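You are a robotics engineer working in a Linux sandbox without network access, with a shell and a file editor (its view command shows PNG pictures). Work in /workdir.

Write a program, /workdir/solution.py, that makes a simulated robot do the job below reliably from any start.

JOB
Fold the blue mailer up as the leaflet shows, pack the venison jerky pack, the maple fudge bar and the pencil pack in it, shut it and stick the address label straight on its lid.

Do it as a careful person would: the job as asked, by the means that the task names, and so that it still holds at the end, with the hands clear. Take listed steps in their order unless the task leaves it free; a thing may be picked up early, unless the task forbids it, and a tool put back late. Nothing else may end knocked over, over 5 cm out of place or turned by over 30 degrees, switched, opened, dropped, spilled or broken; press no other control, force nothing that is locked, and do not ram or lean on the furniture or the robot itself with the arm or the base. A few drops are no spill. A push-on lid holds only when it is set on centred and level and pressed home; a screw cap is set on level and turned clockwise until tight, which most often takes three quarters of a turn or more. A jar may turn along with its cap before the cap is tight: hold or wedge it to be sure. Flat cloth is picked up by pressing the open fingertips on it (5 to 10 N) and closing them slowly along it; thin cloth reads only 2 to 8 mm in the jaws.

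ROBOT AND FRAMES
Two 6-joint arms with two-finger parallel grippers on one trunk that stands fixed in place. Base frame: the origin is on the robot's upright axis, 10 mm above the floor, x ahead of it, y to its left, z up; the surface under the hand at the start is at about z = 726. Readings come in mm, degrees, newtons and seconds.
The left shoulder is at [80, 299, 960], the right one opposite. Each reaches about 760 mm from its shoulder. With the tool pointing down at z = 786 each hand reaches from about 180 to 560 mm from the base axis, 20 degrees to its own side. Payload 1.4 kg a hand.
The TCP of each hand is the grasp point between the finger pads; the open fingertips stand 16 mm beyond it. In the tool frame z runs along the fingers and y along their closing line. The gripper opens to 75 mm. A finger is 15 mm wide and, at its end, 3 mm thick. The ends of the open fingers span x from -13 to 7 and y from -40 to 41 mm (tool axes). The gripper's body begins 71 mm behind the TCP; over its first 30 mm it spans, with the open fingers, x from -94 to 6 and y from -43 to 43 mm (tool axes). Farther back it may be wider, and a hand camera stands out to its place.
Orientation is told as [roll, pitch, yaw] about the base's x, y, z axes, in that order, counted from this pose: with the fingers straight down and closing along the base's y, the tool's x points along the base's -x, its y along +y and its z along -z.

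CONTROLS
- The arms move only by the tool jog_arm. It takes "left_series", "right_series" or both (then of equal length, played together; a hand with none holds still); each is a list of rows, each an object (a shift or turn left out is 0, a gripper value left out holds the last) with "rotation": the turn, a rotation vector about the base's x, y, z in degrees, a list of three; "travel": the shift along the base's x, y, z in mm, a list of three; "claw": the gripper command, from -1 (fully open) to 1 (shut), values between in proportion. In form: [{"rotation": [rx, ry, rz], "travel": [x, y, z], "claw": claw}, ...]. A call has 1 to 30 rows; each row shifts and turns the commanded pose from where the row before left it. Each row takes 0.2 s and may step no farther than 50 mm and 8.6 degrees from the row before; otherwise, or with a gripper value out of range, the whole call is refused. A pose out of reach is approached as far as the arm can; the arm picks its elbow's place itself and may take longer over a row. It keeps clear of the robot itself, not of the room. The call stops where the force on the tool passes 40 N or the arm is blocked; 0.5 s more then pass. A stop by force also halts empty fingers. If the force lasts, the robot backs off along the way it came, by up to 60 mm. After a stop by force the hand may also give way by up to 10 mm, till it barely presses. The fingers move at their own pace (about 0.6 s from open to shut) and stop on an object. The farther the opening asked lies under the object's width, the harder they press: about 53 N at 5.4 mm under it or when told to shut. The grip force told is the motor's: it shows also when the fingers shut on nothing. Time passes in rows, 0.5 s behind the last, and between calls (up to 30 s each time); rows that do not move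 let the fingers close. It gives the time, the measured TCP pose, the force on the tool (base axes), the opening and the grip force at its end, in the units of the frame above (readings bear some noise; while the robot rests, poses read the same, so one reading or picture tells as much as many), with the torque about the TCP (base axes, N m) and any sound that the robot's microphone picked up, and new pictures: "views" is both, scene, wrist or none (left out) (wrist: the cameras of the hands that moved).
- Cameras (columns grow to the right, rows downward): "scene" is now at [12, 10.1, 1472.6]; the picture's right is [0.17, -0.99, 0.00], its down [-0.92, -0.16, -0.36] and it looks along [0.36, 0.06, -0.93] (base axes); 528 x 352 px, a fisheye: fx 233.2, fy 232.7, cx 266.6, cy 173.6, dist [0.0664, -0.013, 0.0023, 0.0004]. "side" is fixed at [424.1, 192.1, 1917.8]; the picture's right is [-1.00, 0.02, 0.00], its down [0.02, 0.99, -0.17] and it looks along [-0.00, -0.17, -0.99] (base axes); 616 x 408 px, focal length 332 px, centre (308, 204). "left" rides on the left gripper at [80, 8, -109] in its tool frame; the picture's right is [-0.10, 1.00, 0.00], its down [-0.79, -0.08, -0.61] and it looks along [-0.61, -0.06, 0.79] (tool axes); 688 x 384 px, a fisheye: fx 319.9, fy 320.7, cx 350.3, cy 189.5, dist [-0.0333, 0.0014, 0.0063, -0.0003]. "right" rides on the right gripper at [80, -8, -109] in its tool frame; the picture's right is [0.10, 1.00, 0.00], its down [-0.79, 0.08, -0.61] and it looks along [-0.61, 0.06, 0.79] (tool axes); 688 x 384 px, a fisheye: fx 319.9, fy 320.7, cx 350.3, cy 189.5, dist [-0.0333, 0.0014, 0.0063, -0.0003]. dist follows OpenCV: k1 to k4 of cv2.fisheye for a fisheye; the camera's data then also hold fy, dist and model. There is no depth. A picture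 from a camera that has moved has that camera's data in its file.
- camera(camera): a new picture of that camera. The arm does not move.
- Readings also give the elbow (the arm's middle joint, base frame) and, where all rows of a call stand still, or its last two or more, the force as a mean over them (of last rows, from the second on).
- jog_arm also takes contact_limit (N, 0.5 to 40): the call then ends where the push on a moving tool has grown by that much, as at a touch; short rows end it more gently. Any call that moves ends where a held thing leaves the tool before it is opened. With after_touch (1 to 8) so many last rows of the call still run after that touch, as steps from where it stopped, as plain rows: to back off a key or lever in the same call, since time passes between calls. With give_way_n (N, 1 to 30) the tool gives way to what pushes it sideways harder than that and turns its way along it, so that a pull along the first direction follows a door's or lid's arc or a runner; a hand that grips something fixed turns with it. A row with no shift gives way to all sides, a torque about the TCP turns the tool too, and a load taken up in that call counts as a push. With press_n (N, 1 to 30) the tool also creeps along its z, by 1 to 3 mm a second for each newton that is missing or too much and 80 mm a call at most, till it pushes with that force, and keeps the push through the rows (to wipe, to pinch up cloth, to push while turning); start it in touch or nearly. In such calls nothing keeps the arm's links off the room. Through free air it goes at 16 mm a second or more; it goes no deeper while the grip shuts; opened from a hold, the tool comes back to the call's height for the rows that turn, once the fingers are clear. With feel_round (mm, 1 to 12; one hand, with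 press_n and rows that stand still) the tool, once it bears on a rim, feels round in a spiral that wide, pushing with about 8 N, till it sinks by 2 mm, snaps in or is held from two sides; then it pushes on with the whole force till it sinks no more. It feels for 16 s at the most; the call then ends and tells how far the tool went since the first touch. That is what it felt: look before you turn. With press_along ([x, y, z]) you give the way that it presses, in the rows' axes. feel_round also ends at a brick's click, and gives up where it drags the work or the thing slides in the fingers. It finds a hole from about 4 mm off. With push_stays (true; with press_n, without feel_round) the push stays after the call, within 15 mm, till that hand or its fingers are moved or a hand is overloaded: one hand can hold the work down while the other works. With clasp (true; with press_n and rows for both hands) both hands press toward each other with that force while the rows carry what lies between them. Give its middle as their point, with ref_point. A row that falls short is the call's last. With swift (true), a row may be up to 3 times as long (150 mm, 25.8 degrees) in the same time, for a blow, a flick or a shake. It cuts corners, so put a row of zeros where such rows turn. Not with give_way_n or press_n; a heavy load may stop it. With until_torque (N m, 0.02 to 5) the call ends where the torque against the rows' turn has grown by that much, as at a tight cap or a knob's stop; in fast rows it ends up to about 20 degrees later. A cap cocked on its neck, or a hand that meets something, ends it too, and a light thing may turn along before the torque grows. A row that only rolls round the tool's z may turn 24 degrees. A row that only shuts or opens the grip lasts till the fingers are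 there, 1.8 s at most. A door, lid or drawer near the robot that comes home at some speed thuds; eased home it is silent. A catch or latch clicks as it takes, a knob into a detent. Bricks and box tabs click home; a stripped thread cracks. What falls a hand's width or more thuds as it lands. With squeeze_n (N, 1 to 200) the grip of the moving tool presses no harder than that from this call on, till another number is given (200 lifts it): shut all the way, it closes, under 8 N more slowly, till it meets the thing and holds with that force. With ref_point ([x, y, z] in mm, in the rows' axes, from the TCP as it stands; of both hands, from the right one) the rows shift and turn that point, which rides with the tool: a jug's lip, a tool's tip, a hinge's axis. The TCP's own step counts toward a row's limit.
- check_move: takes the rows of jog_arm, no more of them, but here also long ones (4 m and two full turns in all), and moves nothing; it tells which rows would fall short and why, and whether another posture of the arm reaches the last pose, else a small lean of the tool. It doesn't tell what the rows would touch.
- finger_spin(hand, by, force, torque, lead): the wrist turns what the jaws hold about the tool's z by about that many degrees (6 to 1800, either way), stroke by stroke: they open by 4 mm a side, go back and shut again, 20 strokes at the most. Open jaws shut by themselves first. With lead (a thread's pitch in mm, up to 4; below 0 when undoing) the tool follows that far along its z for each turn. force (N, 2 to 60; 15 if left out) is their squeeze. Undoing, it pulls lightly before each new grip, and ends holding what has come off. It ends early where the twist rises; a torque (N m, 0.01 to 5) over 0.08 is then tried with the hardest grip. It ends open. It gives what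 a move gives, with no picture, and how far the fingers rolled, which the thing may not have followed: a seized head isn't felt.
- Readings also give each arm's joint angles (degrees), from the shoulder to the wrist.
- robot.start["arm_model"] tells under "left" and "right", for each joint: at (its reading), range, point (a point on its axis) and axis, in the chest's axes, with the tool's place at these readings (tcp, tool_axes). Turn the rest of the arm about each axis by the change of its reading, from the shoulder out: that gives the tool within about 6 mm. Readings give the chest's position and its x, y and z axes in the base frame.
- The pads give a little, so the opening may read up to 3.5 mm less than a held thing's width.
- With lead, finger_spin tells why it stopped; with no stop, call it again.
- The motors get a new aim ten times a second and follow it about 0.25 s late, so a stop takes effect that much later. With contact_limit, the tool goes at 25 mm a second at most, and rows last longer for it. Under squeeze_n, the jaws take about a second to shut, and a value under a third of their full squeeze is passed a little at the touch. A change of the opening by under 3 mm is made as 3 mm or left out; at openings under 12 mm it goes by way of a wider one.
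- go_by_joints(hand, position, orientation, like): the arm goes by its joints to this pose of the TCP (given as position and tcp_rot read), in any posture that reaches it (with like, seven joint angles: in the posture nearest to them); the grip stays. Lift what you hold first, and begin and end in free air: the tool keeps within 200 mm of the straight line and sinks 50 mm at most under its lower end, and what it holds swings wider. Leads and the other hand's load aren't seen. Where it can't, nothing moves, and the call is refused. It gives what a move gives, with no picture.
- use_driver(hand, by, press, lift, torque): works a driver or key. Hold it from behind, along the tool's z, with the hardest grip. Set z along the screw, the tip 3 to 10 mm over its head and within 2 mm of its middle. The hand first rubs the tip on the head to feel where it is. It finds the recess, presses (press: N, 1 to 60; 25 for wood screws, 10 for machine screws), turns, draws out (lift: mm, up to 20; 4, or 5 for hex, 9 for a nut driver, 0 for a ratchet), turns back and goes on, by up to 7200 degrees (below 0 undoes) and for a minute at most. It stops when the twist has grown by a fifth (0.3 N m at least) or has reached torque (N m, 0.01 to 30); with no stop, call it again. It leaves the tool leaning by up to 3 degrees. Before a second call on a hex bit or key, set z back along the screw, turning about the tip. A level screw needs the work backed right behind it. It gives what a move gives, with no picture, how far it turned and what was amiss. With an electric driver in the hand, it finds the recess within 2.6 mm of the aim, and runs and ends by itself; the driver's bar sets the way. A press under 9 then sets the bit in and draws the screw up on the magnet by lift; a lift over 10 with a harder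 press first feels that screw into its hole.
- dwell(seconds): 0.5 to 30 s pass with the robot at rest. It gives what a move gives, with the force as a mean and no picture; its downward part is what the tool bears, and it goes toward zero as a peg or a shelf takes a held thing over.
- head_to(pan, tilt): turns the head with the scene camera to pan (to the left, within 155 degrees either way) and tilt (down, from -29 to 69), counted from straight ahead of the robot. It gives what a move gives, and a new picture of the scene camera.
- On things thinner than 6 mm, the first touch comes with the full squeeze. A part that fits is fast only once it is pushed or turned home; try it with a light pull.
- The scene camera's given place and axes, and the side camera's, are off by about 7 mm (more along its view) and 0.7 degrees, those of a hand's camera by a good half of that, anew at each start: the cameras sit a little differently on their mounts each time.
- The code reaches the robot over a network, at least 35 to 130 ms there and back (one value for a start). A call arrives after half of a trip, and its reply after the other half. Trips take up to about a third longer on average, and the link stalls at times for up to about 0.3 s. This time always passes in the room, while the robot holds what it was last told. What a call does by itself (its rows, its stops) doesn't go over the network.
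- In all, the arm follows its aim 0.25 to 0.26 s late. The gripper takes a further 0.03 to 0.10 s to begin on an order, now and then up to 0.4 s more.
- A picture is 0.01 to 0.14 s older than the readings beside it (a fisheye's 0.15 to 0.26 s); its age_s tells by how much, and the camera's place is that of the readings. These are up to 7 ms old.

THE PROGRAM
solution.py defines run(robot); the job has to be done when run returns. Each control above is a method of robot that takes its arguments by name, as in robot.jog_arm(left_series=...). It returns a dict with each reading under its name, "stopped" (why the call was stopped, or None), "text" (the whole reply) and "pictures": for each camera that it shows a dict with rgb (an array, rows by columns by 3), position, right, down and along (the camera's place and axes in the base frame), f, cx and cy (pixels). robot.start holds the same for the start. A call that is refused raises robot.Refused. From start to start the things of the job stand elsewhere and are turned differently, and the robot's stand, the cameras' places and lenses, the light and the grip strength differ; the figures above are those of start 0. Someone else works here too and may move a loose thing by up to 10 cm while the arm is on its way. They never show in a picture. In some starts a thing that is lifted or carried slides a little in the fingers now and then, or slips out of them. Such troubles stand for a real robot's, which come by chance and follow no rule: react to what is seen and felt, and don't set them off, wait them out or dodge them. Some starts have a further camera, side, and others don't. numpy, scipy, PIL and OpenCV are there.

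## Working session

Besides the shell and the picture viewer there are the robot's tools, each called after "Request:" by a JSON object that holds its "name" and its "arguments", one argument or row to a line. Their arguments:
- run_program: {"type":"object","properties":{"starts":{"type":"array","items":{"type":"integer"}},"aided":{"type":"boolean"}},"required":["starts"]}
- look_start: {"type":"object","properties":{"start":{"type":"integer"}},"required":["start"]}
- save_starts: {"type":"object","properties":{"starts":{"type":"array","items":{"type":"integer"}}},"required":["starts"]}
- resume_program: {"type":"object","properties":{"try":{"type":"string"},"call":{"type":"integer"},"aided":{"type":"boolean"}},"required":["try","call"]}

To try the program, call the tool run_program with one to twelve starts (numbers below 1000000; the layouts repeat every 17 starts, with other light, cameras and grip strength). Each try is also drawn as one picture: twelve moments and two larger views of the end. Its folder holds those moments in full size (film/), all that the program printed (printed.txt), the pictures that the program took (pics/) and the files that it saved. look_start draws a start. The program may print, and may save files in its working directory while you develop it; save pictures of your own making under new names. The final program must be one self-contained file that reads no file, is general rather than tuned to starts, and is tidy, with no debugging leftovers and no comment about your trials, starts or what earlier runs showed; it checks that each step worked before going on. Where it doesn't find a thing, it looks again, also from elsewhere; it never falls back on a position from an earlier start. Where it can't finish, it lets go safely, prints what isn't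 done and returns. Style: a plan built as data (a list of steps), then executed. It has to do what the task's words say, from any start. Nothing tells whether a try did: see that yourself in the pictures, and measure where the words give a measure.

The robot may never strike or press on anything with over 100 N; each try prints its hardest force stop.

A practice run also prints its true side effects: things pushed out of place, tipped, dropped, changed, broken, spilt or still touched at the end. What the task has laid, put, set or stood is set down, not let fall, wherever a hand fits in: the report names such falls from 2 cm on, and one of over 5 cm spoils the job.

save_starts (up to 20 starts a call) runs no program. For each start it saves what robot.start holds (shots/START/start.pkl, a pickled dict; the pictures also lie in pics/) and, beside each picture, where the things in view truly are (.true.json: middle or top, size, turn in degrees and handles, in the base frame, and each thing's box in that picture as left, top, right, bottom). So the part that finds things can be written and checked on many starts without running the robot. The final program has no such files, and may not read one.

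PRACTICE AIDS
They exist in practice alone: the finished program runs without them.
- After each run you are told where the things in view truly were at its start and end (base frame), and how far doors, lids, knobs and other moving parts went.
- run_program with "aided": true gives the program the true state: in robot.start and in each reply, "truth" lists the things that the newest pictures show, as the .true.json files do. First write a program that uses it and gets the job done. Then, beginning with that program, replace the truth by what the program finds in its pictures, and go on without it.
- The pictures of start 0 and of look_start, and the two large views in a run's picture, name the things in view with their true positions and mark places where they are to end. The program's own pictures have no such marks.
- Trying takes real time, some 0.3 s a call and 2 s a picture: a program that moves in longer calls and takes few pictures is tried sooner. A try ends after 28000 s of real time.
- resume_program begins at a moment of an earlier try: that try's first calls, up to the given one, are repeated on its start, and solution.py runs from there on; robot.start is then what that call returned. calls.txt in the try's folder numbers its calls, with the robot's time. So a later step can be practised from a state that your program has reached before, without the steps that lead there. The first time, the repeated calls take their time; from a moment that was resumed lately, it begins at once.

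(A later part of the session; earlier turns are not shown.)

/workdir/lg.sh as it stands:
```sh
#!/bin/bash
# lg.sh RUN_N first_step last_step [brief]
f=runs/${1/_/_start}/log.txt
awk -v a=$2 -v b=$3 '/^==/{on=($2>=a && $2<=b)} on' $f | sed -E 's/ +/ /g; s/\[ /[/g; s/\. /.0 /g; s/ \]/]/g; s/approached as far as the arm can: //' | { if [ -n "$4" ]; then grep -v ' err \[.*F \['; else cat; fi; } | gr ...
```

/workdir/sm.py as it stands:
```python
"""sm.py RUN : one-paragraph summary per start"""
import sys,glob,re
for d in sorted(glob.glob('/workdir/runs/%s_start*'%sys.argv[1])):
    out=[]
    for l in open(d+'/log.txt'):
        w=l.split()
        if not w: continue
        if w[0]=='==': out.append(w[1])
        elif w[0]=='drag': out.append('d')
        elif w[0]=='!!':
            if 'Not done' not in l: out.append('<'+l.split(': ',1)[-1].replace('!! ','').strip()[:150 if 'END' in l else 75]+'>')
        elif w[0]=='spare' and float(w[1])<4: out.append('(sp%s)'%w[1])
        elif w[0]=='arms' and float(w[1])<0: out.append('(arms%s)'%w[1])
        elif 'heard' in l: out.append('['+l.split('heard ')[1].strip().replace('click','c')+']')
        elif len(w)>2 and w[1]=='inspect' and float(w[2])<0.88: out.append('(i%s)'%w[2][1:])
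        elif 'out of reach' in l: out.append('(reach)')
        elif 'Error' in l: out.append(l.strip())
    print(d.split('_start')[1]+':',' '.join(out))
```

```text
start 2033: the program ran to its end; ended at 990 s after 497 calls; force stops 0; side effects: none; picture: runs/095_start2033/film.png
truly, at the start (base frame, mm): blue mailer middle [439.0, -34.0, 744.0], turned -80.0 degrees; venison jerky pack middle [525.0, 415.0, 754.0], turned 120.0 degrees; blue mailer inside top [443.0, -33.0, 745.0], turned -80.0 degrees; maple fudge bar middle [454.0, 378.0, 754.0], turned 118.0 degrees; pencil pack middle [383.0, 341.0, 754.0], turned 116.0 degrees; address label middle [376.0, -412.0, 817.0], turned -98.0 degrees; label feeder middle [416.0, -418.0, 780.0], turned -98.0 degrees; blue mailer left inner wall middle [404.0, 177.0, 744.0], turned to 0.0 degrees (shut 90.0, open 0.0); blue mailer left wall top middle [410.0, 139.0, 744.0], turned to 0.0 degrees (shut 90.0, open 0.0); blue mailer left front ear middle [326.0, 70.0, 744.0], turned to -0.0 degrees (shut 90.0, open 0.0); blue mailer left outer wall middle [417.0, 99.0, 744.0], turned to -0.0 degrees (shut 90.0, open 0.0); treat tray middle [454.0, 378.0, 747.0], turned 118.0 degrees; blue mailer right inner wall middle [475.0, -245.0, 744.0], turned to 0.0 degrees (shut 90.0, open 0.0); blue mailer right front ear middle [367.0, -169.0, 744.0], turned to -0.0 degrees (shut 90.0, open 0.0); blue mailer right wall top middle [469.0, -206.0, 744.0], turned to 0.0 degrees (shut 90.0, open 0.0); blue mailer left back ear middle [512.0, 102.0, 744.0], turned to 0.0 degrees (shut 90.0, open 0.0)
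truly, at the end (base frame, mm): blue mailer middle [412.0, -16.0, 744.0], turned -89.0 degrees; venison jerky pack middle [420.0, -14.0, 753.0], turned 91.0 degrees; blue mailer inside top [416.0, -16.0, 745.0], turned -89.0 degrees; maple fudge bar middle [417.0, -12.0, 769.0], turned -89.0 degrees; pencil pack middle [418.0, -10.0, 785.0], turned -89.0 degrees; address label middle [406.0, -40.0, 816.0], turned -90.0 degrees; label feeder middle [416.0, -418.0, 780.0], turned -98.0 degrees; treat tray middle [454.0, 378.0, 747.0], turned 118.0 degrees; blue mailer right wall top middle [414.0, -111.0, 816.0], turned to 92.2 degrees (shut 90.0, open 0.0); blue mailer left wall top middle [410.0, 79.0, 817.0], turned to 90.0 degrees (shut 90.0, open 0.0); blue mailer right outer wall middle [414.0, -115.0, 780.0], turned to 89.6 degrees (shut 90.0, open 0.0); blue mailer right front ear middle [381.0, -112.0, 779.0], turned to 89.5 degrees (shut 90.0, open 0.0); blue mailer left outer wall middle [410.0, 82.0, 780.0], turned to 89.6 degrees (shut 90.0, open 0.0); blue mailer left front ear middle [377.0, 78.0, 779.0], turned to 89.5 degrees (shut 90.0, open 0.0); blue mailer right lid wing middle [415.0, -103.0, 787.0], turned to 89.2 degrees (shut 90.0, open 0.0); blue mailer right inner wall middle [414.0, -107.0, 780.0], turned to 87.3 degrees (shut 90.0, open 0.0)
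truly, parts that move: blue mailer left inner wall turns from 90 (shut) to 0 (open) degrees: 0 at the start, 0 to 110.4 on the way, 89.6 at the end; blue mailer left wall top turns from 90 (shut) to 0 (open) degrees: 0 at the start, 0 to 93 on the way, 90 at the end; blue mailer left front ear turns from 90 (shut) to 0 (open) degrees: -0 at the start, -30.6 to 143.2 on the way, 89.5 at the end; blue mailer left outer wall turns from 90 (shut) to 0 (open) degrees: -0 at the start, -0 to 90.3 on the way, 89.6 at the end; blue mailer right inner wall turns from 90 (shut) to 0 (open) degrees: 0 at the start, 0 to 105.9 on the way, 87.3 at the end; blue mailer right front ear turns from 90 (shut) to 0 (open) degrees: -0 at the start, -30.6 to 143.8 on the way, 89.5 at the end; blue mailer right wall top turns from 90 (shut) to 0 (open) degrees: 0 at the start, 0 to 99.2 on the way, 92.2 at the end; blue mailer left back ear turns from 90 (shut) to 0 (open) degrees: 0 at the start, 0 to 147 on the way, 89.5 at the end

start 2035: the program ran to its end; ended at 1085 s after 543 calls; force stops 0; side effects: none; picture: runs/095_start2035/film.png
truly, at the start (base frame, mm): blue mailer middle [262.0, -180.0, 736.0], turned -84.0 degrees; venison jerky pack middle [415.0, 198.0, 746.0], turned -14.0 degrees; blue mailer inside top [266.0, -179.0, 737.0], turned -84.0 degrees; maple fudge bar middle [437.0, 275.0, 746.0], turned -16.0 degrees; pencil pack middle [460.0, 352.0, 746.0], turned -18.0 degrees; address label middle [295.0, -488.0, 809.0], turned -96.0 degrees; blue mailer left inner wall middle [238.0, 33.0, 736.0], turned to 0.0 degrees (shut 90.0, open 0.0); blue mailer back wall middle [357.0, -169.0, 736.0], turned to -0.0 degrees (shut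 90.0, open 0.0); blue mailer left wall top middle [242.0, -6.0, 736.0], turned to 0.0 degrees (shut 90.0, open 0.0); blue mailer front wall middle [167.0, -190.0, 736.0], turned to 0.0 degrees (shut 90.0, open 0.0); blue mailer left back ear middle [342.0, -48.0, 736.0], turned to 0.0 degrees (shut 90.0, open 0.0); blue mailer left outer wall middle [247.0, -46.0, 736.0], turned to -0.0 degrees (shut 90.0, open 0.0); blue mailer right back ear middle [369.0, -290.0, 736.0], turned to 0.0 degrees (shut 90.0, open 0.0); blue mailer right outer wall middle [277.0, -314.0, 736.0], turned to -0.0 degrees (shut 90.0, open 0.0); treat tray middle [437.0, 275.0, 739.0], turned -16.0 degrees; blue mailer lid middle [450.0, -158.0, 736.0], turned to -0.0 degrees (shut 90.0, open 0.0)
truly, at the end (base frame, mm): blue mailer middle [425.0, -4.0, 736.0], turned -87.0 degrees; venison jerky pack middle [432.0, -6.0, 745.0], turned -87.0 degrees; blue mailer inside top [429.0, -4.0, 737.0], turned -87.0 degrees; maple fudge bar middle [430.0, -6.0, 761.0], turned -86.0 degrees; pencil pack middle [433.0, -6.0, 777.0], turned -86.0 degrees; address label middle [422.0, -32.0, 808.0], turned -88.0 degrees; treat tray middle [437.0, 275.0, 739.0], turned -16.0 degrees; label feeder middle [335.0, -492.0, 772.0], turned -96.0 degrees; blue mailer right wall top middle [430.0, -99.0, 809.0], turned to 90.3 degrees (shut 90.0, open 0.0); blue mailer left wall top middle [420.0, 91.0, 809.0], turned to 81.3 degrees (shut 90.0, open 0.0); blue mailer right front ear middle [397.0, -100.0, 771.0], turned to 89.5 degrees (shut 90.0, open 0.0); blue mailer right outer wall middle [430.0, -102.0, 772.0], turned to 89.6 degrees (shut 90.0, open 0.0); blue mailer left outer wall middle [420.0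, 95.0, 772.0], turned to 89.7 degrees (shut 90.0, open 0.0); blue mailer right lid wing middle [431.0, -91.0, 779.0], turned to 89.2 degrees (shut 90.0, open 0.0); blue mailer left front ear middle [387.0, 90.0, 771.0], turned to 89.5 degrees (shut 90.0, open 0.0); blue mailer right inner wall middle [430.0, -95.0, 773.0], turned to 89.1 degrees (shut 90.0, open 0.0)
truly, parts that move: blue mailer left inner wall turns from 90 (shut) to 0 (open) degrees: 0 at the start, 0 to 112.5 on the way, 98.1 at the end; blue mailer back wall turns from 90 (shut) to 0 (open) degrees: -0 at the start, -0.2 to 92.2 on the way, 91 at the end; blue mailer left wall top turns from 90 (shut) to 0 (open) degrees: 0 at the start, 0 to 85.9 on the way, 81.3 at the end; blue mailer front wall turns from 90 (shut) to 0 (open) degrees: 0 at the start, 0 to 147.1 on the way, 89.3 at the end; blue mailer left back ear turns from 90 (shut) to 0 (open) degrees: 0 at the start, 0 to 144.4 on the way, 89.5 at the end; blue mailer left outer wall turns from 90 (shut) to 0 (open) degrees: -0 at the start, -0 to 90.3 on the way, 89.7 at the end; blue mailer right back ear turns from 90 (shut) to 0 (open) degrees: 0 at the start, 0 to 145.9 on the way, 89.5 at the end; blue mailer right outer wall turns from 90 (shut) to 0 (open) degrees: -0 at the start, -0 to 90.3 on the way, 89.6 at the end

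start 2036: the program ran to its end; ended at 970 s after 483 calls; force stops 0; side effects: none; picture: runs/095_start2036/film.png
truly, at the start (base frame, mm): blue mailer middle [439.0, -124.0, 742.0], turned -108.0 degrees; venison jerky pack middle [594.0, 281.0, 752.0], turned 102.0 degrees; blue mailer inside top [443.0, -125.0, 743.0], turned -108.0 degrees; maple fudge bar middle [515.0, 267.0, 752.0], turned 100.0 degrees; pencil pack middle [436.0, 253.0, 752.0], turned 98.0 degrees; address label middle [438.0, -474.0, 815.0], turned -105.0 degrees; blue mailer right front ear middle [312.0, -210.0, 742.0], turned to -0.0 degrees (shut 90.0, open 0.0); blue mailer front wall middle [348.0, -94.0, 742.0], turned to 0.0 degrees (shut 90.0, open 0.0); blue mailer right outer wall middle [397.0, -252.0, 742.0], turned to -0.0 degrees (shut 90.0, open 0.0); blue mailer right wall top middle [384.0, -290.0, 742.0], turned to 0.0 degrees (shut 90.0, open 0.0); blue mailer right inner wall middle [372.0, -327.0, 742.0], turned to 0.0 degrees (shut 90.0, open 0.0); blue mailer left front ear middle [387.0, 21.0, 742.0], turned to -0.0 degrees (shut 90.0, open 0.0); blue mailer right back ear middle [490.0, -268.0, 742.0], turned to 0.0 degrees (shut 90.0, open 0.0); blue mailer back wall middle [530.0, -154.0, 742.0], turned to -0.0 degrees (shut 90.0, open 0.0); blue mailer left outer wall middle [481.0, 5.0, 742.0], turned to -0.0 degrees (shut 90.0, open 0.0); treat tray middle [515.0, 267.0, 745.0], turned 100.0 degrees
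truly, at the end (base frame, mm): blue mailer middle [418.0, 22.0, 742.0], turned -86.0 degrees; venison jerky pack middle [425.0, 24.0, 751.0], turned 93.0 degrees; blue mailer inside top [422.0, 22.0, 743.0], turned -86.0 degrees; maple fudge bar middle [425.0, 26.0, 767.0], turned -87.0 degrees; pencil pack middle [424.0, 25.0, 783.0], turned -87.0 degrees; address label middle [419.0, -6.0, 814.0], turned -88.0 degrees; treat tray middle [516.0, 268.0, 745.0], turned 100.0 degrees; blue mailer left wall top middle [412.0, 117.0, 815.0], turned to 86.5 degrees (shut 90.0, open 0.0); blue mailer right wall top middle [424.0, -73.0, 815.0], turned to 90.8 degrees (shut 90.0, open 0.0); label feeder middle [477.0, -485.0, 778.0], turned -105.0 degrees; blue mailer left outer wall middle [411.0, 120.0, 778.0], turned to 89.6 degrees (shut 90.0, open 0.0); blue mailer right front ear middle [391.0, -75.0, 777.0], turned to 89.5 degrees (shut 90.0, open 0.0); blue mailer right outer wall middle [424.0, -76.0, 778.0], turned to 89.6 degrees (shut 90.0, open 0.0); blue mailer left front ear middle [379.0, 115.0, 777.0], turned to 89.5 degrees (shut 90.0, open 0.0); blue mailer left inner wall middle [412.0, 113.0, 779.0], turned to 92.9 degrees (shut 90.0, open 0.0); blue mailer left lid wing middle [414.0, 109.0, 785.0], turned to 89.2 degrees (shut 90.0, open 0.0)
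truly, parts that move: blue mailer right front ear turns from 90 (shut) to 0 (open) degrees: -0 at the start, -27.9 to 142.7 on the way, 89.5 at the end; blue mailer front wall turns from 90 (shut) to 0 (open) degrees: 0 at the start, 0 to 147.2 on the way, 89.3 at the end; blue mailer right outer wall turns from 90 (shut) to 0 (open) degrees: -0 at the start, -0 to 90.3 on the way, 89.6 at the end; blue mailer right wall top turns from 90 (shut) to 0 (open) degrees: 0 at the start, 0 to 99.1 on the way, 90.8 at the end; blue mailer right inner wall turns from 90 (shut) to 0 (open) degrees: 0 at the start, 0 to 104.3 on the way, 88.6 at the end; blue mailer left front ear turns from 90 (shut) to 0 (open) degrees: -0 at the start, -27.9 to 143.9 on the way, 89.5 at the end; blue mailer right back ear turns from 90 (shut) to 0 (open) degrees: 0 at the start, 0 to 147.5 on the way, 89.5 at the end; blue mailer back wall turns from 90 (shut) to 0 (open) degrees: -0 at the start, -0 to 92.3 on the way, 91 at the end

start 2037: the program ran to its end; ended at 951 s after 478 calls; force stops 0; side effects: none; picture: runs/095_start2037/film.png
truly, at the start (base frame, mm): blue mailer middle [354.0, -22.0, 734.0], turned -56.0 degrees; venison jerky pack middle [442.0, 288.0, 745.0], turned 19.0 degrees; blue mailer inside top [357.0, -20.0, 736.0], turned -56.0 degrees; maple fudge bar middle [419.0, 365.0, 745.0], turned 17.0 degrees; pencil pack middle [396.0, 442.0, 745.0], turned 15.0 degrees; address label middle [332.0, -450.0, 808.0], turned -92.0 degrees; blue mailer front wall middle [275.0, -75.0, 734.0], turned to 0.0 degrees (shut 90.0, open 0.0); blue mailer left front ear middle [208.0, 27.0, 734.0], turned to -0.0 degrees (shut 90.0, open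 0.0); blue mailer left wall top middle [256.0, 123.0, 734.0], turned to 0.0 degrees (shut 90.0, open 0.0); blue mailer left inner wall middle [235.0, 156.0, 734.0], turned to 0.0 degrees (shut 90.0, open 0.0); blue mailer left outer wall middle [279.0, 90.0, 734.0], turned to -0.0 degrees (shut 90.0, open 0.0); blue mailer left back ear middle [364.0, 131.0, 734.0], turned to 0.0 degrees (shut 90.0, open 0.0); blue mailer right front ear middle [343.0, -175.0, 734.0], turned to -0.0 degrees (shut 90.0, open 0.0); blue mailer back wall middle [433.0, 31.0, 734.0], turned to -0.0 degrees (shut 90.0, open 0.0); blue mailer right outer wall middle [429.0, -134.0, 734.0], turned to -0.0 degrees (shut 90.0, open 0.0); blue mailer left lid wing middle [447.0, 178.0, 734.0], turned to 0.0 degrees (shut 90.0, open 0.0)
truly, at the end (base frame, mm): blue mailer middle [421.0, -5.0, 734.0], turned -89.0 degrees; venison jerky pack middle [428.0, -1.0, 744.0], turned -89.0 degrees; maple fudge bar middle [426.0, -2.0, 760.0], turned -89.0 degrees; pencil pack middle [424.0, -2.0, 776.0], turned -89.0 degrees; address label middle [420.0, -33.0, 807.0], turned -89.0 degrees; label feeder middle [373.0, -451.0, 770.0], turned -92.0 degrees; treat tray middle [419.0, 365.0, 737.0], turned 17.0 degrees; blue mailer left wall top middle [418.0, 90.0, 808.0], turned to 89.4 degrees (shut 90.0, open 0.0); blue mailer right wall top middle [423.0, -100.0, 808.0], turned to 90.1 degrees (shut 90.0, open 0.0); blue mailer left outer wall middle [418.0, 93.0, 771.0], turned to 89.6 degrees (shut 90.0, open 0.0); blue mailer right outer wall middle [423.0, -104.0, 771.0], turned to 89.6 degrees (shut 90.0, open 0.0); blue mailer right front ear middle [390.0, -101.0, 770.0], turned to 89.5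 degrees (shut 90.0, open 0.0); blue mailer left front ear middle [385.0, 89.0, 770.0], turned to 89.5 degrees (shut 90.0, open 0.0); blue mailer left lid wing middle [420.0, 82.0, 778.0], turned to 89.2 degrees (shut 90.0, open 0.0); blue mailer left inner wall middle [418.0, 86.0, 772.0], turned to 90.1 degrees (shut 90.0, open 0.0); blue mailer right lid wing middle [424.0, -92.0, 778.0], turned to 89.2 degrees (shut 90.0, open 0.0)
truly, parts that move: blue mailer front wall turns from 90 (shut) to 0 (open) degrees: 0 at the start, 0 to 149.4 on the way, 89.3 at the end; blue mailer left front ear turns from 90 (shut) to 0 (open) degrees: -0 at the start, -37 to 143.6 on the way, 89.5 at the end; blue mailer left wall top turns from 90 (shut) to 0 (open) degrees: 0 at the start, 0 to 92.9 on the way, 89.4 at the end; blue mailer left inner wall turns from 90 (shut) to 0 (open) degrees: 0 at the start, 0 to 110.7 on the way, 90.1 at the end; blue mailer left outer wall turns from 90 (shut) to 0 (open) degrees: -0 at the start, -0 to 90.3 on the way, 89.6 at the end; blue mailer left back ear turns from 90 (shut) to 0 (open) degrees: 0 at the start, 0 to 146.6 on the way, 89.5 at the end; blue mailer right front ear turns from 90 (shut) to 0 (open) degrees: -0 at the start, -37 to 143.7 on the way, 89.5 at the end; blue mailer back wall turns from 90 (shut) to 0 (open) degrees: -0 at the start, -0 to 92.3 on the way, 91 at the end

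start 2038: the program ran to its end; ended at 920 s after 464 calls; force stops 0; side effects: none; picture: runs/095_start2038/film.png
truly, at the start (base frame, mm): blue mailer middle [423.0, -10.0, 745.0], turned -82.0 degrees; venison jerky pack middle [531.0, 293.0, 755.0], turned -62.0 degrees; blue mailer inside top [427.0, -9.0, 746.0], turned -82.0 degrees; maple fudge bar middle [603.0, 328.0, 755.0], turned -64.0 degrees; pencil pack middle [675.0, 363.0, 755.0], turned -66.0 degrees; address label middle [422.0, -466.0, 819.0], turned -98.0 degrees; blue mailer front wall middle [329.0, -23.0, 745.0], turned to 0.0 degrees (shut 90.0, open 0.0); blue mailer right front ear middle [347.0, -143.0, 745.0], turned to -0.0 degrees (shut 90.0, open 0.0); blue mailer right outer wall middle [442.0, -143.0, 745.0], turned to -0.0 degrees (shut 90.0, open 0.0); blue mailer left front ear middle [313.0, 98.0, 745.0], turned to -0.0 degrees (shut 90.0, open 0.0); blue mailer right wall top middle [447.0, -183.0, 745.0], turned to 0.0 degrees (shut 90.0, open 0.0); blue mailer right inner wall middle [453.0, -222.0, 745.0], turned to 0.0 degrees (shut 90.0, open 0.0); blue mailer left outer wall middle [404.0, 124.0, 745.0], turned to -0.0 degrees (shut 90.0, open 0.0); blue mailer back wall middle [518.0, 4.0, 745.0], turned to -0.0 degrees (shut 90.0, open 0.0); blue mailer right back ear middle [533.0, -117.0, 745.0], turned to 0.0 degrees (shut 90.0, open 0.0); blue mailer left wall top middle [399.0, 164.0, 745.0], turned to 0.0 degrees (shut 90.0, open 0.0)
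truly, at the end (base frame, mm): blue mailer middle [424.0, -11.0, 745.0], turned -87.0 degrees; venison jerky pack middle [432.0, -9.0, 754.0], turned -86.0 degrees; blue mailer inside top [428.0, -11.0, 746.0], turned -87.0 degrees; maple fudge bar middle [431.0, -11.0, 770.0], turned -88.0 degrees; pencil pack middle [430.0, -8.0, 786.0], turned -87.0 degrees; address label middle [419.0, -35.0, 817.0], turned -87.0 degrees; label feeder middle [462.0, -472.0, 781.0], turned -98.0 degrees; blue mailer left wall top middle [418.0, 84.0, 818.0], turned to 88.7 degrees (shut 90.0, open 0.0); blue mailer right wall top middle [429.0, -106.0, 818.0], turned to 92.2 degrees (shut 90.0, open 0.0); blue mailer left outer wall middle [418.0, 87.0, 782.0], turned to 89.6 degrees (shut 90.0, open 0.0); blue mailer right front ear middle [397.0, -108.0, 780.0], turned to 89.5 degrees (shut 90.0, open 0.0); blue mailer right outer wall middle [430.0, -110.0, 782.0], turned to 89.6 degrees (shut 90.0, open 0.0); blue mailer left front ear middle [385.0, 82.0, 780.0], turned to 89.5 degrees (shut 90.0, open 0.0); blue mailer left lid wing middle [420.0, 76.0, 788.0], turned to 89.2 degrees (shut 90.0, open 0.0); blue mailer left inner wall middle [418.0, 80.0, 782.0], turned to 90.8 degrees (shut 90.0, open 0.0); blue mailer right lid wing middle [431.0, -99.0, 788.0], turned to 89.2 degrees (shut 90.0, open 0.0)
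truly, parts that move: blue mailer front wall turns from 90 (shut) to 0 (open) degrees: 0 at the start, 0 to 147.8 on the way, 89.3 at the end; blue mailer right front ear turns from 90 (shut) to 0 (open) degrees: -0 at the start, -30.1 to 143.8 on the way, 89.5 at the end; blue mailer right outer wall turns from 90 (shut) to 0 (open) degrees: -0 at the start, -0 to 90.3 on the way, 89.6 at the end; blue mailer left front ear turns from 90 (shut) to 0 (open) degrees: -0 at the start, -30.1 to 143.2 on the way, 89.5 at the end; blue mailer right wall top turns from 90 (shut) to 0 (open) degrees: 0 at the start, 0 to 99.1 on the way, 92.2 at the end; blue mailer right inner wall turns from 90 (shut) to 0 (open) degrees: 0 at the start, 0 to 106.3 on the way, 87.2 at the end; blue mailer left outer wall turns from 90 (shut) to 0 (open) degrees: -0 at the start, -0 to 90.3 on the way, 89.6 at the end; blue mailer back wall turns from 90 (shut) to 0 (open) degrees: -0 at the start, -0 to 92.3 on the way, 91 at the end

start 2041: the program ran to its end; ended at 1054 s after 491 calls; force stops 0; side effects: none; picture: runs/095_start2041/film.png
truly, at the start (base frame, mm): blue mailer middle [377.0, -14.0, 731.0], turned -138.0 degrees; venison jerky pack middle [362.0, 382.0, 742.0], turned -142.0 degrees; blue mailer inside top [380.0, -17.0, 733.0], turned -138.0 degrees; maple fudge bar middle [410.0, 317.0, 742.0], turned -144.0 degrees; pencil pack middle [457.0, 253.0, 742.0], turned -146.0 degrees; address label middle [345.0, -442.0, 805.0], turned -89.0 degrees; blue mailer right outer wall middle [277.0, -105.0, 731.0], turned to -0.0 degrees (shut 90.0, open 0.0); blue mailer right back ear middle [351.0, -166.0, 731.0], turned to 0.0 degrees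 (shut 90.0, open 0.0); blue mailer right wall top middle [248.0, -132.0, 731.0], turned to 0.0 degrees (shut 90.0, open 0.0); blue mailer right inner wall middle [219.0, -158.0, 731.0], turned to 0.0 degrees (shut 90.0, open 0.0); blue mailer right front ear middle [224.0, -26.0, 731.0], turned to -0.0 degrees (shut 90.0, open 0.0); blue mailer back wall middle [441.0, -85.0, 731.0], turned to -0.0 degrees (shut 90.0, open 0.0); blue mailer front wall middle [313.0, 56.0, 731.0], turned to 0.0 degrees (shut 90.0, open 0.0); blue mailer right lid wing middle [420.0, -231.0, 731.0], turned to 0.0 degrees (shut 90.0, open 0.0); treat tray middle [410.0, 317.0, 734.0], turned -144.0 degrees; blue mailer left front ear middle [404.0, 137.0, 731.0], turned to -0.0 degrees (shut 90.0, open 0.0)
truly, at the end (base frame, mm): blue mailer middle [357.0, -120.0, 768.0], turned -119.0 degrees; venison jerky pack middle [362.0, 382.0, 742.0], turned -142.0 degrees; blue mailer inside top [361.0, -122.0, 767.0], turned -119.0 degrees; maple fudge bar middle [410.0, 317.0, 742.0], turned -144.0 degrees; pencil pack middle [457.0, 253.0, 742.0], turned -146.0 degrees; address label middle [345.0, -442.0, 805.0], turned -89.0 degrees; label feeder middle [386.0, -442.0, 767.0], turned -89.0 degrees; treat tray middle [410.0, 317.0, 734.0], turned -144.0 degrees; blue mailer right inner wall middle [253.0, -307.0, 770.0], turned to 0.2 degrees (shut 90.0, open 0.0); blue mailer right wall top middle [272.0, -273.0, 769.0], turned to 0.3 degrees (shut 90.0, open 0.0); blue mailer right lid wing middle [455.0, -307.0, 732.0], turned to 0.4 degrees (shut 90.0, open 0.0); blue mailer left inner wall middle [464.0, 65.0, 770.0], turned to 1.0 degrees (shut 90.0, open 0.0); blue mailer right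 back ear middle [380.0, -245.0, 759.0], turned to 85.7 degrees (shut 90.0, open 0.0); blue mailer right front ear middle [304.0, -204.0, 820.0], turned to 81.4 degrees (shut 90.0, open 0.0); blue mailer right outer wall middle [291.0, -238.0, 769.0], turned to 0.7 degrees (shut 90.0, open 0.0); blue mailer left wall top middle [443.0, 32.0, 769.0], turned to 1.1 degrees (shut 90.0, open 0.0)
truly, parts that move: blue mailer right outer wall turns from 90 (shut) to 0 (open) degrees: -0 at the start, -0 to 1.8 on the way, 0.7 at the end; blue mailer right back ear turns from 90 (shut) to 0 (open) degrees: 0 at the start, 0 to 147.1 on the way, 85.7 at the end; blue mailer right wall top turns from 90 (shut) to 0 (open) degrees: 0 at the start, 0 to 0.3 on the way, 0.3 at the end; blue mailer right inner wall turns from 90 (shut) to 0 (open) degrees: 0 at the start, 0 to 0.2 on the way, 0.2 at the end; blue mailer right front ear turns from 90 (shut) to 0 (open) degrees: -0 at the start, -27.9 to 142.9 on the way, 81.4 at the end; blue mailer back wall turns from 90 (shut) to 0 (open) degrees: -0 at the start, -0 to 92.3 on the way, 38.8 at the end; blue mailer front wall turns from 90 (shut) to 0 (open) degrees: 0 at the start, 0 to 147 on the way, 84.1 at the end; blue mailer right lid wing turns from 90 (shut) to 0 (open) degrees: 0 at the start, -1.5 to 0.4 on the way, 0.4 at the end

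start 2042: the program ran to its end; ended at 1161 s after 565 calls; force stops 0; side effects: none; picture: runs/095_start2042/film.png
truly, at the start (base frame, mm): blue mailer middle [453.0, -109.0, 735.0], turned -42.0 degrees; venison jerky pack middle [606.0, 253.0, 745.0], turned 99.0 degrees; blue mailer inside top [456.0, -106.0, 736.0], turned -42.0 degrees; maple fudge bar middle [527.0, 243.0, 745.0], turned 97.0 degrees; pencil pack middle [448.0, 234.0, 745.0], turned 95.0 degrees; address label middle [404.0, -452.0, 808.0], turned -102.0 degrees; blue mailer front wall middle [389.0, -179.0, 735.0], turned to 0.0 degrees (shut 90.0, open 0.0); blue mailer left front ear middle [300.0, -96.0, 735.0], turned to -0.0 degrees (shut 90.0, open 0.0); blue mailer right front ear middle [479.0, -260.0, 735.0], turned to -0.0 degrees (shut 90.0, open 0.0); blue mailer left outer wall middle [354.0, -17.0, 735.0], turned to -0.0 degrees (shut 90.0, open 0.0); blue mailer left wall top middle [324.0, 10.0, 735.0], turned to 0.0 degrees (shut 90.0, open 0.0); blue mailer right outer wall middle [553.0, -200.0, 735.0], turned to -0.0 degrees (shut 90.0, open 0.0); blue mailer back wall middle [518.0, -38.0, 735.0], turned to -0.0 degrees (shut 90.0, open 0.0); blue mailer left inner wall middle [295.0, 36.0, 735.0], turned to 0.0 degrees (shut 90.0, open 0.0); blue mailer left back ear middle [427.0, 43.0, 735.0], turned to 0.0 degrees (shut 90.0, open 0.0); blue mailer right wall top middle [582.0, -227.0, 735.0], turned to 0.0 degrees (shut 90.0, open 0.0)
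truly, at the end (base frame, mm): blue mailer middle [422.0, -22.0, 735.0], turned -92.0 degrees; venison jerky pack middle [431.0, -25.0, 744.0], turned 87.0 degrees; blue mailer inside top [426.0, -22.0, 736.0], turned -92.0 degrees; maple fudge bar middle [432.0, -27.0, 760.0], turned -93.0 degrees; pencil pack middle [431.0, -24.0, 776.0], turned -93.0 degrees; address label middle [418.0, -48.0, 807.0], turned -93.0 degrees; label feeder middle [444.0, -460.0, 771.0], turned -102.0 degrees; treat tray middle [527.0, 243.0, 738.0], turned 97.0 degrees; blue mailer left wall top middle [426.0, 74.0, 808.0], turned to 91.5 degrees (shut 90.0, open 0.0); blue mailer right wall top middle [418.0, -117.0, 808.0], turned to 90.5 degrees (shut 90.0, open 0.0); blue mailer left outer wall middle [426.0, 77.0, 771.0], turned to 89.6 degrees (shut 90.0, open 0.0); blue mailer left front ear middle [393.0, 75.0, 770.0], turned to 89.5 degrees (shut 90.0, open 0.0); blue mailer left lid wing middle [427.0, 66.0, 778.0], turned to 89.2 degrees (shut 90.0, open 0.0); blue mailer left inner wall middle [426.0, 70.0, 771.0], turned to 87.9 degrees (shut 90.0, open 0.0); blue mailer right outer wall middle [418.0, -120.0, 771.0], turned to 89.6 degrees (shut 90.0, open 0.0); blue mailer right front ear middle [385.0, -115.0, 770.0], turned to 89.5 degrees (shut 90.0, open 0.0)
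truly, parts that move: blue mailer front wall turns from 90 (shut) to 0 (open) degrees: 0 at the start, 0 to 142.2 on the way, 89.3 at the end; blue mailer left front ear turns from 90 (shut) to 0 (open) degrees: -0 at the start, -14.7 to 143.5 on the way, 89.5 at the end; blue mailer right front ear turns from 90 (shut) to 0 (open) degrees: -0 at the start, -14.7 to 144.3 on the way, 89.5 at the end; blue mailer left outer wall turns from 90 (shut) to 0 (open) degrees: -0 at the start, -0 to 90.4 on the way, 89.6 at the end; blue mailer left wall top turns from 90 (shut) to 0 (open) degrees: 0 at the start, 0 to 94.8 on the way, 91.5 at the end; blue mailer right outer wall turns from 90 (shut) to 0 (open) degrees: -0 at the start, -0.2 to 90.3 on the way, 89.6 at the end; blue mailer back wall turns from 90 (shut) to 0 (open) degrees: -0 at the start, -0 to 92.3 on the way, 91 at the end; blue mailer left inner wall turns from 90 (shut) to 0 (open) degrees: 0 at the start, 0 to 113.9 on the way, 87.9 at the end

start 2044: the program ran to its end; ended at 889 s after 454 calls; force stops 0; side effects: none; picture: runs/095_start2044/film.png
truly, at the start (base frame, mm): blue mailer middle [418.0, 33.0, 729.0], turned -85.0 degrees; venison jerky pack middle [652.0, 446.0, 739.0], turned 113.0 degrees; blue mailer inside top [422.0, 34.0, 730.0], turned -85.0 degrees; maple fudge bar middle [577.0, 417.0, 739.0], turned 111.0 degrees; pencil pack middle [502.0, 389.0, 739.0], turned 109.0 degrees; address label middle [393.0, -334.0, 802.0], turned -126.0 degrees; label feeder middle [425.0, -358.0, 765.0], turned -126.0 degrees; blue mailer right inner wall middle [435.0, -180.0, 729.0], turned to 0.0 degrees (shut 90.0, open 0.0); blue mailer right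 wall top middle [432.0, -141.0, 729.0], turned to 0.0 degrees (shut 90.0, open 0.0); blue mailer right outer wall middle [429.0, -101.0, 729.0], turned to -0.0 degrees (shut 90.0, open 0.0); blue mailer left inner wall middle [400.0, 247.0, 729.0], turned to 0.0 degrees (shut 90.0, open 0.0); blue mailer right front ear middle [334.0, -95.0, 729.0], turned to -0.0 degrees (shut 90.0, open 0.0); blue mailer left wall top middle [403.0, 208.0, 729.0], turned to 0.0 degrees (shut 90.0, open 0.0); blue mailer right back ear middle [522.0, -80.0, 729.0], turned to 0.0 degrees (shut 90.0, open 0.0); blue mailer left front ear middle [314.0, 146.0, 729.0], turned to -0.0 degrees (shut 90.0, open 0.0); treat tray middle [577.0, 417.0, 732.0], turned 111.0 degrees
truly, at the end (base frame, mm): blue mailer middle [440.0, 37.0, 729.0], turned -86.0 degrees; venison jerky pack middle [447.0, 35.0, 754.0], turned 94.0 degrees; blue mailer inside top [444.0, 37.0, 730.0], turned -86.0 degrees; maple fudge bar middle [445.0, 35.0, 738.0], turned 93.0 degrees; pencil pack middle [446.0, 38.0, 770.0], turned -86.0 degrees; address label middle [440.0, 13.0, 801.0], turned -87.0 degrees; label feeder middle [425.0, -358.0, 765.0], turned -126.0 degrees; blue mailer left wall top middle [433.0, 132.0, 802.0], turned to 88.3 degrees (shut 90.0, open 0.0); blue mailer right wall top middle [446.0, -58.0, 802.0], turned to 92.2 degrees (shut 90.0, open 0.0); treat tray middle [577.0, 418.0, 732.0], turned 111.0 degrees; blue mailer left outer wall middle [433.0, 135.0, 766.0], turned to 89.6 degrees (shut 90.0, open 0.0); blue mailer right front ear middle [413.0, -60.0, 764.0], turned to 89.5 degrees (shut 90.0, open 0.0); blue mailer left front ear middle [400.0, 130.0, 764.0], turned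 to 89.5 degrees (shut 90.0, open 0.0); blue mailer right outer wall middle [447.0, -61.0, 766.0], turned to 89.6 degrees (shut 90.0, open 0.0); blue mailer left lid wing middle [435.0, 124.0, 772.0], turned to 89.2 degrees (shut 90.0, open 0.0); blue mailer left inner wall middle [433.0, 128.0, 766.0], turned to 91.1 degrees (shut 90.0, open 0.0)
truly, parts that move: blue mailer right inner wall turns from 90 (shut) to 0 (open) degrees: 0 at the start, 0 to 102.4 on the way, 87.2 at the end; blue mailer right wall top turns from 90 (shut) to 0 (open) degrees: 0 at the start, 0 to 99.2 on the way, 92.2 at the end; blue mailer right outer wall turns from 90 (shut) to 0 (open) degrees: -0 at the start, -0 to 90.3 on the way, 89.6 at the end; blue mailer left inner wall turns from 90 (shut) to 0 (open) degrees: 0 at the start, 0 to 106.5 on the way, 91.1 at the end; blue mailer right front ear turns from 90 (shut) to 0 (open) degrees: -0 at the start, -29.5 to 143.3 on the way, 89.5 at the end; blue mailer left wall top turns from 90 (shut) to 0 (open) degrees: 0 at the start, 0 to 91.1 on the way, 88.3 at the end; blue mailer right back ear turns from 90 (shut) to 0 (open) degrees: 0 at the start, 0 to 150.1 on the way, 89.5 at the end; blue mailer left front ear turns from 90 (shut) to 0 (open) degrees: -0 at the start, -29.5 to 143.9 on the way, 89.5 at the end

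start 2046: the program ran to its end; ended at 1082 s after 523 calls; force stops 0; side effects: none; picture: runs/095_start2046/film.png
truly, at the start (base frame, mm): blue mailer middle [240.0, -170.0, 733.0], turned -107.0 degrees; venison jerky pack middle [407.0, 231.0, 743.0], turned -39.0 degrees; blue mailer inside top [244.0, -171.0, 734.0], turned -107.0 degrees; maple fudge bar middle [460.0, 291.0, 743.0], turned -41.0 degrees; pencil pack middle [513.0, 351.0, 743.0], turned -43.0 degrees; address label middle [293.0, -535.0, 806.0], turned -71.0 degrees; blue mailer back wall middle [331.0, -198.0, 733.0], turned to -0.0 degrees (shut 90.0, open 0.0); blue mailer lid middle [421.0, -227.0, 733.0], turned to -0.0 degrees (shut 90.0, open 0.0); blue mailer left back ear middle [366.0, -82.0, 733.0], turned to 0.0 degrees (shut 90.0, open 0.0); blue mailer left lid wing middle [455.0, -118.0, 733.0], turned to 0.0 degrees (shut 90.0, open 0.0); blue mailer right back ear middle [293.0, -314.0, 733.0], turned to 0.0 degrees (shut 90.0, open 0.0); blue mailer left inner wall middle [304.0, 35.0, 733.0], turned to 0.0 degrees (shut 90.0, open 0.0); blue mailer right lid wing middle [386.0, -336.0, 733.0], turned to 0.0 degrees (shut 90.0, open 0.0); blue mailer left outer wall middle [281.0, -41.0, 733.0], turned to -0.0 degrees (shut 90.0, open 0.0); treat tray middle [460.0, 291.0, 736.0], turned -41.0 degrees; blue mailer tuck flap middle [507.0, -254.0, 733.0], turned to -0.0 degrees (shut 90.0, open 0.0)
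truly, at the end (base frame, mm): blue mailer middle [447.0, -12.0, 733.0], turned -77.0 degrees; venison jerky pack middle [456.0, -10.0, 742.0], turned -76.0 degrees; blue mailer inside top [450.0, -11.0, 734.0], turned -77.0 degrees; maple fudge bar middle [456.0, -12.0, 758.0], turned -76.0 degrees; pencil pack middle [457.0, -12.0, 774.0], turned -77.0 degrees; address label middle [447.0, -35.0, 805.0], turned -78.0 degrees; treat tray middle [460.0, 291.0, 736.0], turned -41.0 degrees; label feeder middle [331.0, -522.0, 769.0], turned -71.0 degrees; blue mailer left wall top middle [425.0, 80.0, 806.0], turned to 90.6 degrees (shut 90.0, open 0.0); blue mailer right wall top middle [468.0, -105.0, 806.0], turned to 91.8 degrees (shut 90.0, open 0.0); blue mailer left outer wall middle [424.0, 84.0, 770.0], turned to 89.6 degrees (shut 90.0, open 0.0); blue mailer left back ear middle [456.0, 88.0, 768.0], turned to 89.5 degrees (shut 90.0, open 0.0); blue mailer left lid wing middle [428.0, 73.0, 776.0], turned to 89.2 degrees (shut 90.0, open 0.0); blue mailer right outer wall middle [469.0, -108.0, 770.0], turned to 89.6 degrees (shut 90.0, open 0.0); blue mailer left inner wall middle [426.0, 77.0, 770.0], turned to 88.8 degrees (shut 90.0, open 0.0); blue mailer left front ear middle [393.0, 73.0, 768.0], turned to 89.5 degrees (shut 90.0, open 0.0)
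truly, parts that move: blue mailer back wall turns from 90 (shut) to 0 (open) degrees: -0 at the start, -0.1 to 92.3 on the way, 91 at the end; blue mailer lid turns from 90 (shut) to 0 (open) degrees: -0 at the start, -1.4 to 91.4 on the way, 91.3 at the end; blue mailer left back ear turns from 90 (shut) to 0 (open) degrees: 0 at the start, 0 to 143.9 on the way, 89.5 at the end; blue mailer left lid wing turns from 90 (shut) to 0 (open) degrees: 0 at the start, -2.7 to 91.8 on the way, 89.2 at the end; blue mailer right back ear turns from 90 (shut) to 0 (open) degrees: 0 at the start, 0 to 149.6 on the way, 89.5 at the end; blue mailer left inner wall turns from 90 (shut) to 0 (open) degrees: 0 at the start, 0 to 110.2 on the way, 88.8 at the end; blue mailer right lid wing turns from 90 (shut) to 0 (open) degrees: 0 at the start, -1.1 to 91.6 on the way, 89.2 at the end; blue mailer left outer wall turns from 90 (shut) to 0 (open) degrees: -0 at the start, -0 to 90.3 on the way, 89.6 at the end
```

```bash
cd /workdir && python3 sm.py 095
```

```text
2030: 0 1 2 3 d 4 5 6 7 8 9 d [c, c] 11 d [c, c] 13 14 15 <the pencil pack is not where it was> 15 16 d 17 18 19 21 <END t974 clicks 2 ven[-5, 7, 9] y0 t0 map[-3, 5, 25] y1 t0 pen[-4, 7, 41] y1 t0 add[25, -6, 72] y-1 t2>
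2031: 0 1 2 3 d 4 5 6 7 8 9 d d [c, c] 11 d [c, c] (reach) <settle right 304 [-0.5  1.1  1.1]> 13 14 15 16 d 17 18 19 21 <END t970 clicks 2 ven[1, 8, 9] y-1 t0 map[1, 6, 25] y-1 t0 pen[1, 5, 41] y0 t0 add[20, -3, 72] y-1 t2>
2032: 0 1 d 2 3 4 5 6 7 8 9 [c, c] 11 [c, c] 13 14 15 15 <the left hand does not hold the pencil pack> 15 16 d 17 18 19 d 21 <END t1050 clicks 2 ven[-1, 8, 9] y0 t0 map[0, 8, 25] y0 t0 pen[0, 6, 41] y1 t0 add[20, -2, 72] y0 t2>
2033: 0 1 d 2 3 4 5 6 7 8 9 d [c, c] 11 d [c, c] 13 <the left hand does not hold the venison jerky pack> 13 14 15 16 d 17 18 19 21 <END t990 clicks 2 ven[-1, 8, 9] y0 t0 map[-3, 5, 25] y0 t0 pen[-5, 6, 41] y0 t0 add[23, -6, 72] y-1 t2>
2035: 0 1 d d 2 d 3 d 4 d 5 6 7 8 9 d [c, c] 11 d [c, c] 13 14 15 16 d 17 18 19 <settle right 494 [ 5.3  6.4 -0.3]> 21 <END t1085 clicks 2 ven[2, 6, 9] y0 t0 map[2, 4, 25] y1 t0 pen[2, 7, 41] y1 t0 add[27, -4, 72] y-1 t2 liw=98 lwt=81>
2036: 0 1 d 2 3 4 5 6 7 d 8 9 d [c, c] (reach) <settle left 265 [ 1.5 -1.9 -0.2]> 11 [c, c] 13 14 15 16 d 17 18 19 21 <END t970 clicks 2 ven[-1, 7, 9] y-1 t0 map[-3, 7, 25] y-1 t0 pen[-2, 6, 41] y-1 t0 add[28, 0, 72] y-2 t2>
2037: 0 1 2 3 4 d 5 6 7 8 9 d [c, c] 11 d [c, c] 13 14 15 16 d 17 18 19 21 <END t951 clicks 2 ven[-3, 7, 10] y0 t0 map[-2, 5, 26] y0 t0 pen[-2, 3, 42] y0 t0 add[27, -1, 73] y0 t2>
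2038: 0 1 2 3 4 d 5 6 7 8 9 [c, c] (reach) <settle left 248 [ 0.9 -0.1 -1.7]> 11 [c, c] 13 14 15 15 16 17 18 19 21 <END t920 clicks 2 ven[-1, 8, 9] y1 t0 map[0, 6, 25] y-1 t0 pen[-2, 6, 41] y0 t0 add[23, -6, 72] y0 t2>
2041: 0 1 d 2 3 d 4 5 5 6 7 8 9 d d <the mailer is not where it was> <the mailer does not look as it should> <the mailer does not look as it should> <the mailer does not look as it should> <the mailer does not look as it should> <the mailer does not look as it should> <the mailer does not look as it should> <the mailer does not look as it should> <the mailer does not look as it should> <the mailer does not look as it should> <the mailer does not look as it should> <the mailer does not look as it should> <the mailer does not look as it should> <the mailer does not look as it should> <the mailer does not look as it should> <the mailer does not look as it should> <the mailer does not look as it should> <the mailer does not look as it should> <the mailer does not look as it should> <the mailer does not look as it should> <the mailer does not look as it should> <the mailer does not look as it should> <the mailer does not look as it should> <the mailer does not look as it should> <the mailer does not look as it should> <the mailer does not look as it should> <the mailer does not look as it should> <END t1054 clicks 0 ven[-441, -239, -26] y-23 t0 map[-407, -165, -26] y-25 t0 pen[-374, -93, -26] y-27 t0 add[287, 145, 37] y30 t0 row=1 rbe=86 rwt=0 r>
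2042: 0 1 d 2 (reach) <settle left 115 [1.1 0.5 0.7]> 3 4 d d 5 5 6 7 d 8 9 d [c, c] 11 d [c, c] 13 14 15 <the pencil pack is not where it was> 15 16 d 17 18 19 21 <END t1161 clicks 2 ven[2, 9, 9] y-1 t0 map[4, 10, 25] y-1 t0 pen[1, 9, 41] y-1 t0 add[26, -3, 72] y-1 t2>
2044: 0 1 2 3 4 5 6 7 8 9 [c, c] <settle right 237 [-26.2  -4.7 -19.1]> 11 [c, c] 13 13 13 <settle left 312 [ 6.2 -1.7  3.3]> 15 16 17 18 19 21 <END t889 clicks 2 ven[2, 6, 25] y0 t0 map[2, 4, 9] y-1 t0 pen[0, 6, 41] y0 t0 add[23, -1, 72] y-1 t2>
2046: 0 1 d 2 3 d 4 d 5 6 7 8 9 d [c, c] 11 d [c, c] 13 14 15 16 d 17 18 (i.87) 19 21 d <END t1082 clicks 2 ven[0, 9, 9] y1 t0 map[2, 8, 25] y1 t0 pen[2, 9, 41] y0 t0 add[22, -5, 72] y-1 t2>
```

```bash
cd /workdir && ./lg.sh 095_2041 9 9 | cut -c1-210 | awk '/does not look/{c++} c<2' | tail -52
```

```text
 248 blue[345, -96, 731] y-90 t0
 248 t514 l [-142.6 -50.9 1.9] err [9.6 3.5 -6.1] F [1.8 -2.9 6.4] g 0.0
 248 t514 r [108.3 129.2 -2.4] err [4.4 -3.2 -10.4] F [-1.1 3.7 7.7] g 0.0
 249 t515 l [-150.1 -56.0 42.2] err [2.1 -1.6 -10.8] F [0.1 1.3 -2.6] g 0.0
 249 t515 r [104.0 132.1 37.0] err [0.1 -0.3 -16.0] F [-0.1 1.2 -1.6] g 0.0
 257 inspect 0.94 [345.0 -95.5 728.3 -89.7] err [-0.0 0.5 -1.7 0.3] fit 0.96
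 spare 38 lying 25
 259 peek [346.2 -94.2 728.3 -89.6] err [1.2 1.8 -1.7 0.4] fit 0.89
 260 t531 l [-94.4 96.8 31.0] err [0.6 2.1 0.5] F [-2.7 -4.9 0.6] g 34.0
 261 blue[345, -94, 731] y-90 t0 lbe=90
 261 t532 l [-94.4 97.4 30.7] err [0.6 2.7 0.2] F [-0.2 -1.0 0.6] g 2.1
 262 t534 l [-94.4 97.4 30.7] err [0.6 2.7 0.2] F [0.3 1.0 0.6] g 2.1
 263 blue[347, -94, 731] y-91 t0 bw=57
 263 t537 l [-93.7 56.2 52.4] err [1.3 1.2 5.1] F [-0.0 -1.2 7.7] g 2.1
 265 peek [345.6 -95.5 728.3 -90.5] err [-1.4 -1.5 -1.7 0.5] fit 0.94
 266 t542 r [95.5 54.0 46.4] err [0.5 -0.9 -0.9] F [1.5 -3.0 1.7] g 34.0
 267 blue[347, -95, 731] y-91 t0 rbe=90
 267 t543 r [95.6 53.7 45.9] err [0.6 -1.3 -1.4] F [0.0 -4.0 0.2] g 2.1
 268 t544 r [95.6 53.7 45.9] err [0.6 -1.3 -1.4] F [-0.3 -3.5 1.4] g 2.1
 drag to [380.3 -107.1 728.3] -118H bow [0.0 0.0 0.]
 spare 26 lying 32
 269 blue[383, -105, 732] y-120 t0
 269 t551 l [-45.2 130.8 52.3] err [1.8 3.0 5.0] F [-2.1 -3.0 2.7] g 2.1
 269 t551 r [120.1 36.2 47.1] err [-0.9 -2.9 -0.3] F [-0.9 3.7 -0.3] g 2.1
 270 lbe=88
 270 t554 l [-149.7 -4.4 111.0] err [0.3 0.6 1.0] F [0.7 -5.7 0.0] g 30.0
 271 blue[384, -107, 732] y-120 t0 rbe=87 bw=92
 271 t557 r [95.0 26.4 35.3] err [0.0 -1.8 -0.4] F [0.7 -1.5 7.7] g 2.1
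 272 blue[385, -107, 732] y-120 t0
 274 peek [383.2 -108.1 728.3 -120.3] err [-1.8 -1.1 -2.7 -0.3] rbe 84/88 fit 0.88
 275 blue[368, -86, 748] y-129 t5 rbe=77 bw=44
 275 t561 r [95.9 27.5 80.7] err [0.9 -0.7 -0.0] F [0.2 0.2 -0.6] g 2.1
 276 blue[360, -85, 740] y-122 t8 rbe=88
 276 t564 l [-227.5 -5.6 15.5] err [1.5 -1.6 -2.5] F [0.6 -0.6 -2.0] g 0.0
 276 t564 r [89.0 43.1 47.4] err [-6.0 11.1 8.6] F [1.8 -2.5 25.0] g 2.1
 278 peek [383.2 -108.1 728.3 -120.3] err [23.2 -23.1 -10.7 1.7] bw 86/43 low 9/0 rbe 84/88 fit 0.35
!! fold the back wall and the left wall: the mailer is not where it was
 279 t565 l [-227.5 -5.6 15.5] err [1.5 -1.6 -2.5] F [0.7 -0.3 -2.2] g 0.0
 280 blue[361, -85, 740] y-122 t8
 280 t567 l [-162.3 493.3 752.4] err [-1.2 0.2 1.5] F [-0.6 4.7 -1.7] g 0.0
 281 blue[367, -89, 761] y-122 t29 rbe=86 bw=38
 281 t569 r [91.6 35.4 41.5] err [-3.4 3.4 2.8] F [1.0 -0.5 2.2] g 16.0
 282 blue[371, -91, 767] y-122 t37
 282 t571 r [205.1 368.7 841.1] err [-0.1 1.2 1.3] F [-0.3 0.9 -2.9] g 16.0
 283 t573 r [194.7 352.0 906.0] err [-0.1 1.1 1.5] F [1.4 0.7 -1.5] g 16.0
 284 blue[357, -120, 768] y-119 t38
 289 rlw=0
 289 inspect 1.00 [404.0 -144.4 728.3 -120.1] err [47.0 -24.4 -38.7 -1.1] bw -19/39 fit 0.33
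!! fold the back wall and the left wall: the mailer does not look as it should
 290 t595 l [-290.4 -228.1 188.7] err [-0.5 -1.5 -1.3] F [-1.2 2.1 0.3] g 0.0
 291 t596 r [264.9 94.1 192.8] err [0.9 0.1 2.8] F [-1.2 1.4 0.5] g 0.0
 297 inspect 1.00 [398.9 -143.5 728.3 -120.0] err [41.9 -23.5 -38.7 -1.0] bw -15/39 rbe 78/86 fit 0.32
```

```bash
cd /workdir && for a in "2030 15" "2042 15" "2032 15" "2033 13"; do set -- $a; echo $1; ./lg.sh 095_$1 $2 $2 | grep -B9 -m1 '!!' | grep -v "spot \(venis\|maple\|addre\) s" | cut -c1-150; done
```

```text
2030
 spare 57 lying 131
 337 spot penci l [-2.0 -0.1 -1.2]
 338 penc[390, 321, 755] y-86 t0
 338 t667 l [-3.4 -2.1 33.6] err [1.8 -2.1 0.0] F [-1.0 -0.6 1.4] g 68.2
 339 spot penci l None
 342 spot penci s [-0.0 -2.2 -1.1]
!! pack the pencil pack: the pencil pack is not where it was
2042
 spare 28 lying 96
 410 spot penci l [-3.0 0.7 -0.8]
 411 penc[522, 255, 745] y95 t0
 411 t836 l [-4.8 -0.0 32.3] err [0.4 -0.0 -1.2] F [0.3 4.9 1.4] g 67.8
 412 spot penci l None
 415 spot penci s [-1.0 -1.1 -5.5]
!! pack the pencil pack: the pencil pack is not where it was
2032
== 15 pack the pencil pack call 337 t698
 spare 83 lying 111
 339 spot penci l [-1.3 1.5 -1.1]
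 340 t703 l [5.3 4.8 37.3] err [0.1 -0.4 0.8] F [0.8 -1.2 1.6] g 68.2
 341 spot penci l [-0.9 0.4 -0.5]
 342 t705 l [-0.5 1.1 8.0] err [-0.5 1.1 0.7] F [-0.4 6.9 1.4] g 68.2
 343 penc[624, 318, 755] y-96 t0
 343 t711 l [-321.0 226.5 14.6] err [-1.3 0.4 3.3] F [0.4 -6.2 3.7] g 0.0
 344 t712 l [-321.0 226.5 14.6] err [-1.3 0.4 3.3] F [-0.3 -5.9 3.1] g 0.0
!! pack the pencil pack: the left hand does not hold the pencil pack
2033
 293 spot venis l [-3.5 3.4 -0.9]
 294 t597 l [4.1 -0.0 34.4] err [-1.1 -0.0 0.8] F [1.6 6.2 0.3] g 68.3
 295 spot venis l [-2.5 0.8 -0.9]
 296 t599 l [-1.2 0.4 6.2] err [-1.2 0.4 2.2] F [1.3 0.1 1.2] g 68.3
 297 veni[525, 416, 754] y120 t0
 297 t602 l [-461.9 35.1 9.2] err [0.3 0.8 1.2] F [-0.3 1.5 3.0] g 45.2
 298 t603 l [-461.9 35.0 9.2] err [0.3 0.7 1.2] F [-0.6 1.4 2.6] g 45.2
 299 veni[518, 423, 754] y119 t0 ['stopped in row 7 (left hand): the held thing left the tool; the commanded pose is now the measured one']
 300 t607 l [19.0 -0.6 111.0] err [-0.1 -0.6 -1.4] F [-1.7 -3.9 0.5] g 0.0
!! pack the venison jerky pack: the left hand does not hold the venison jerky pack
```

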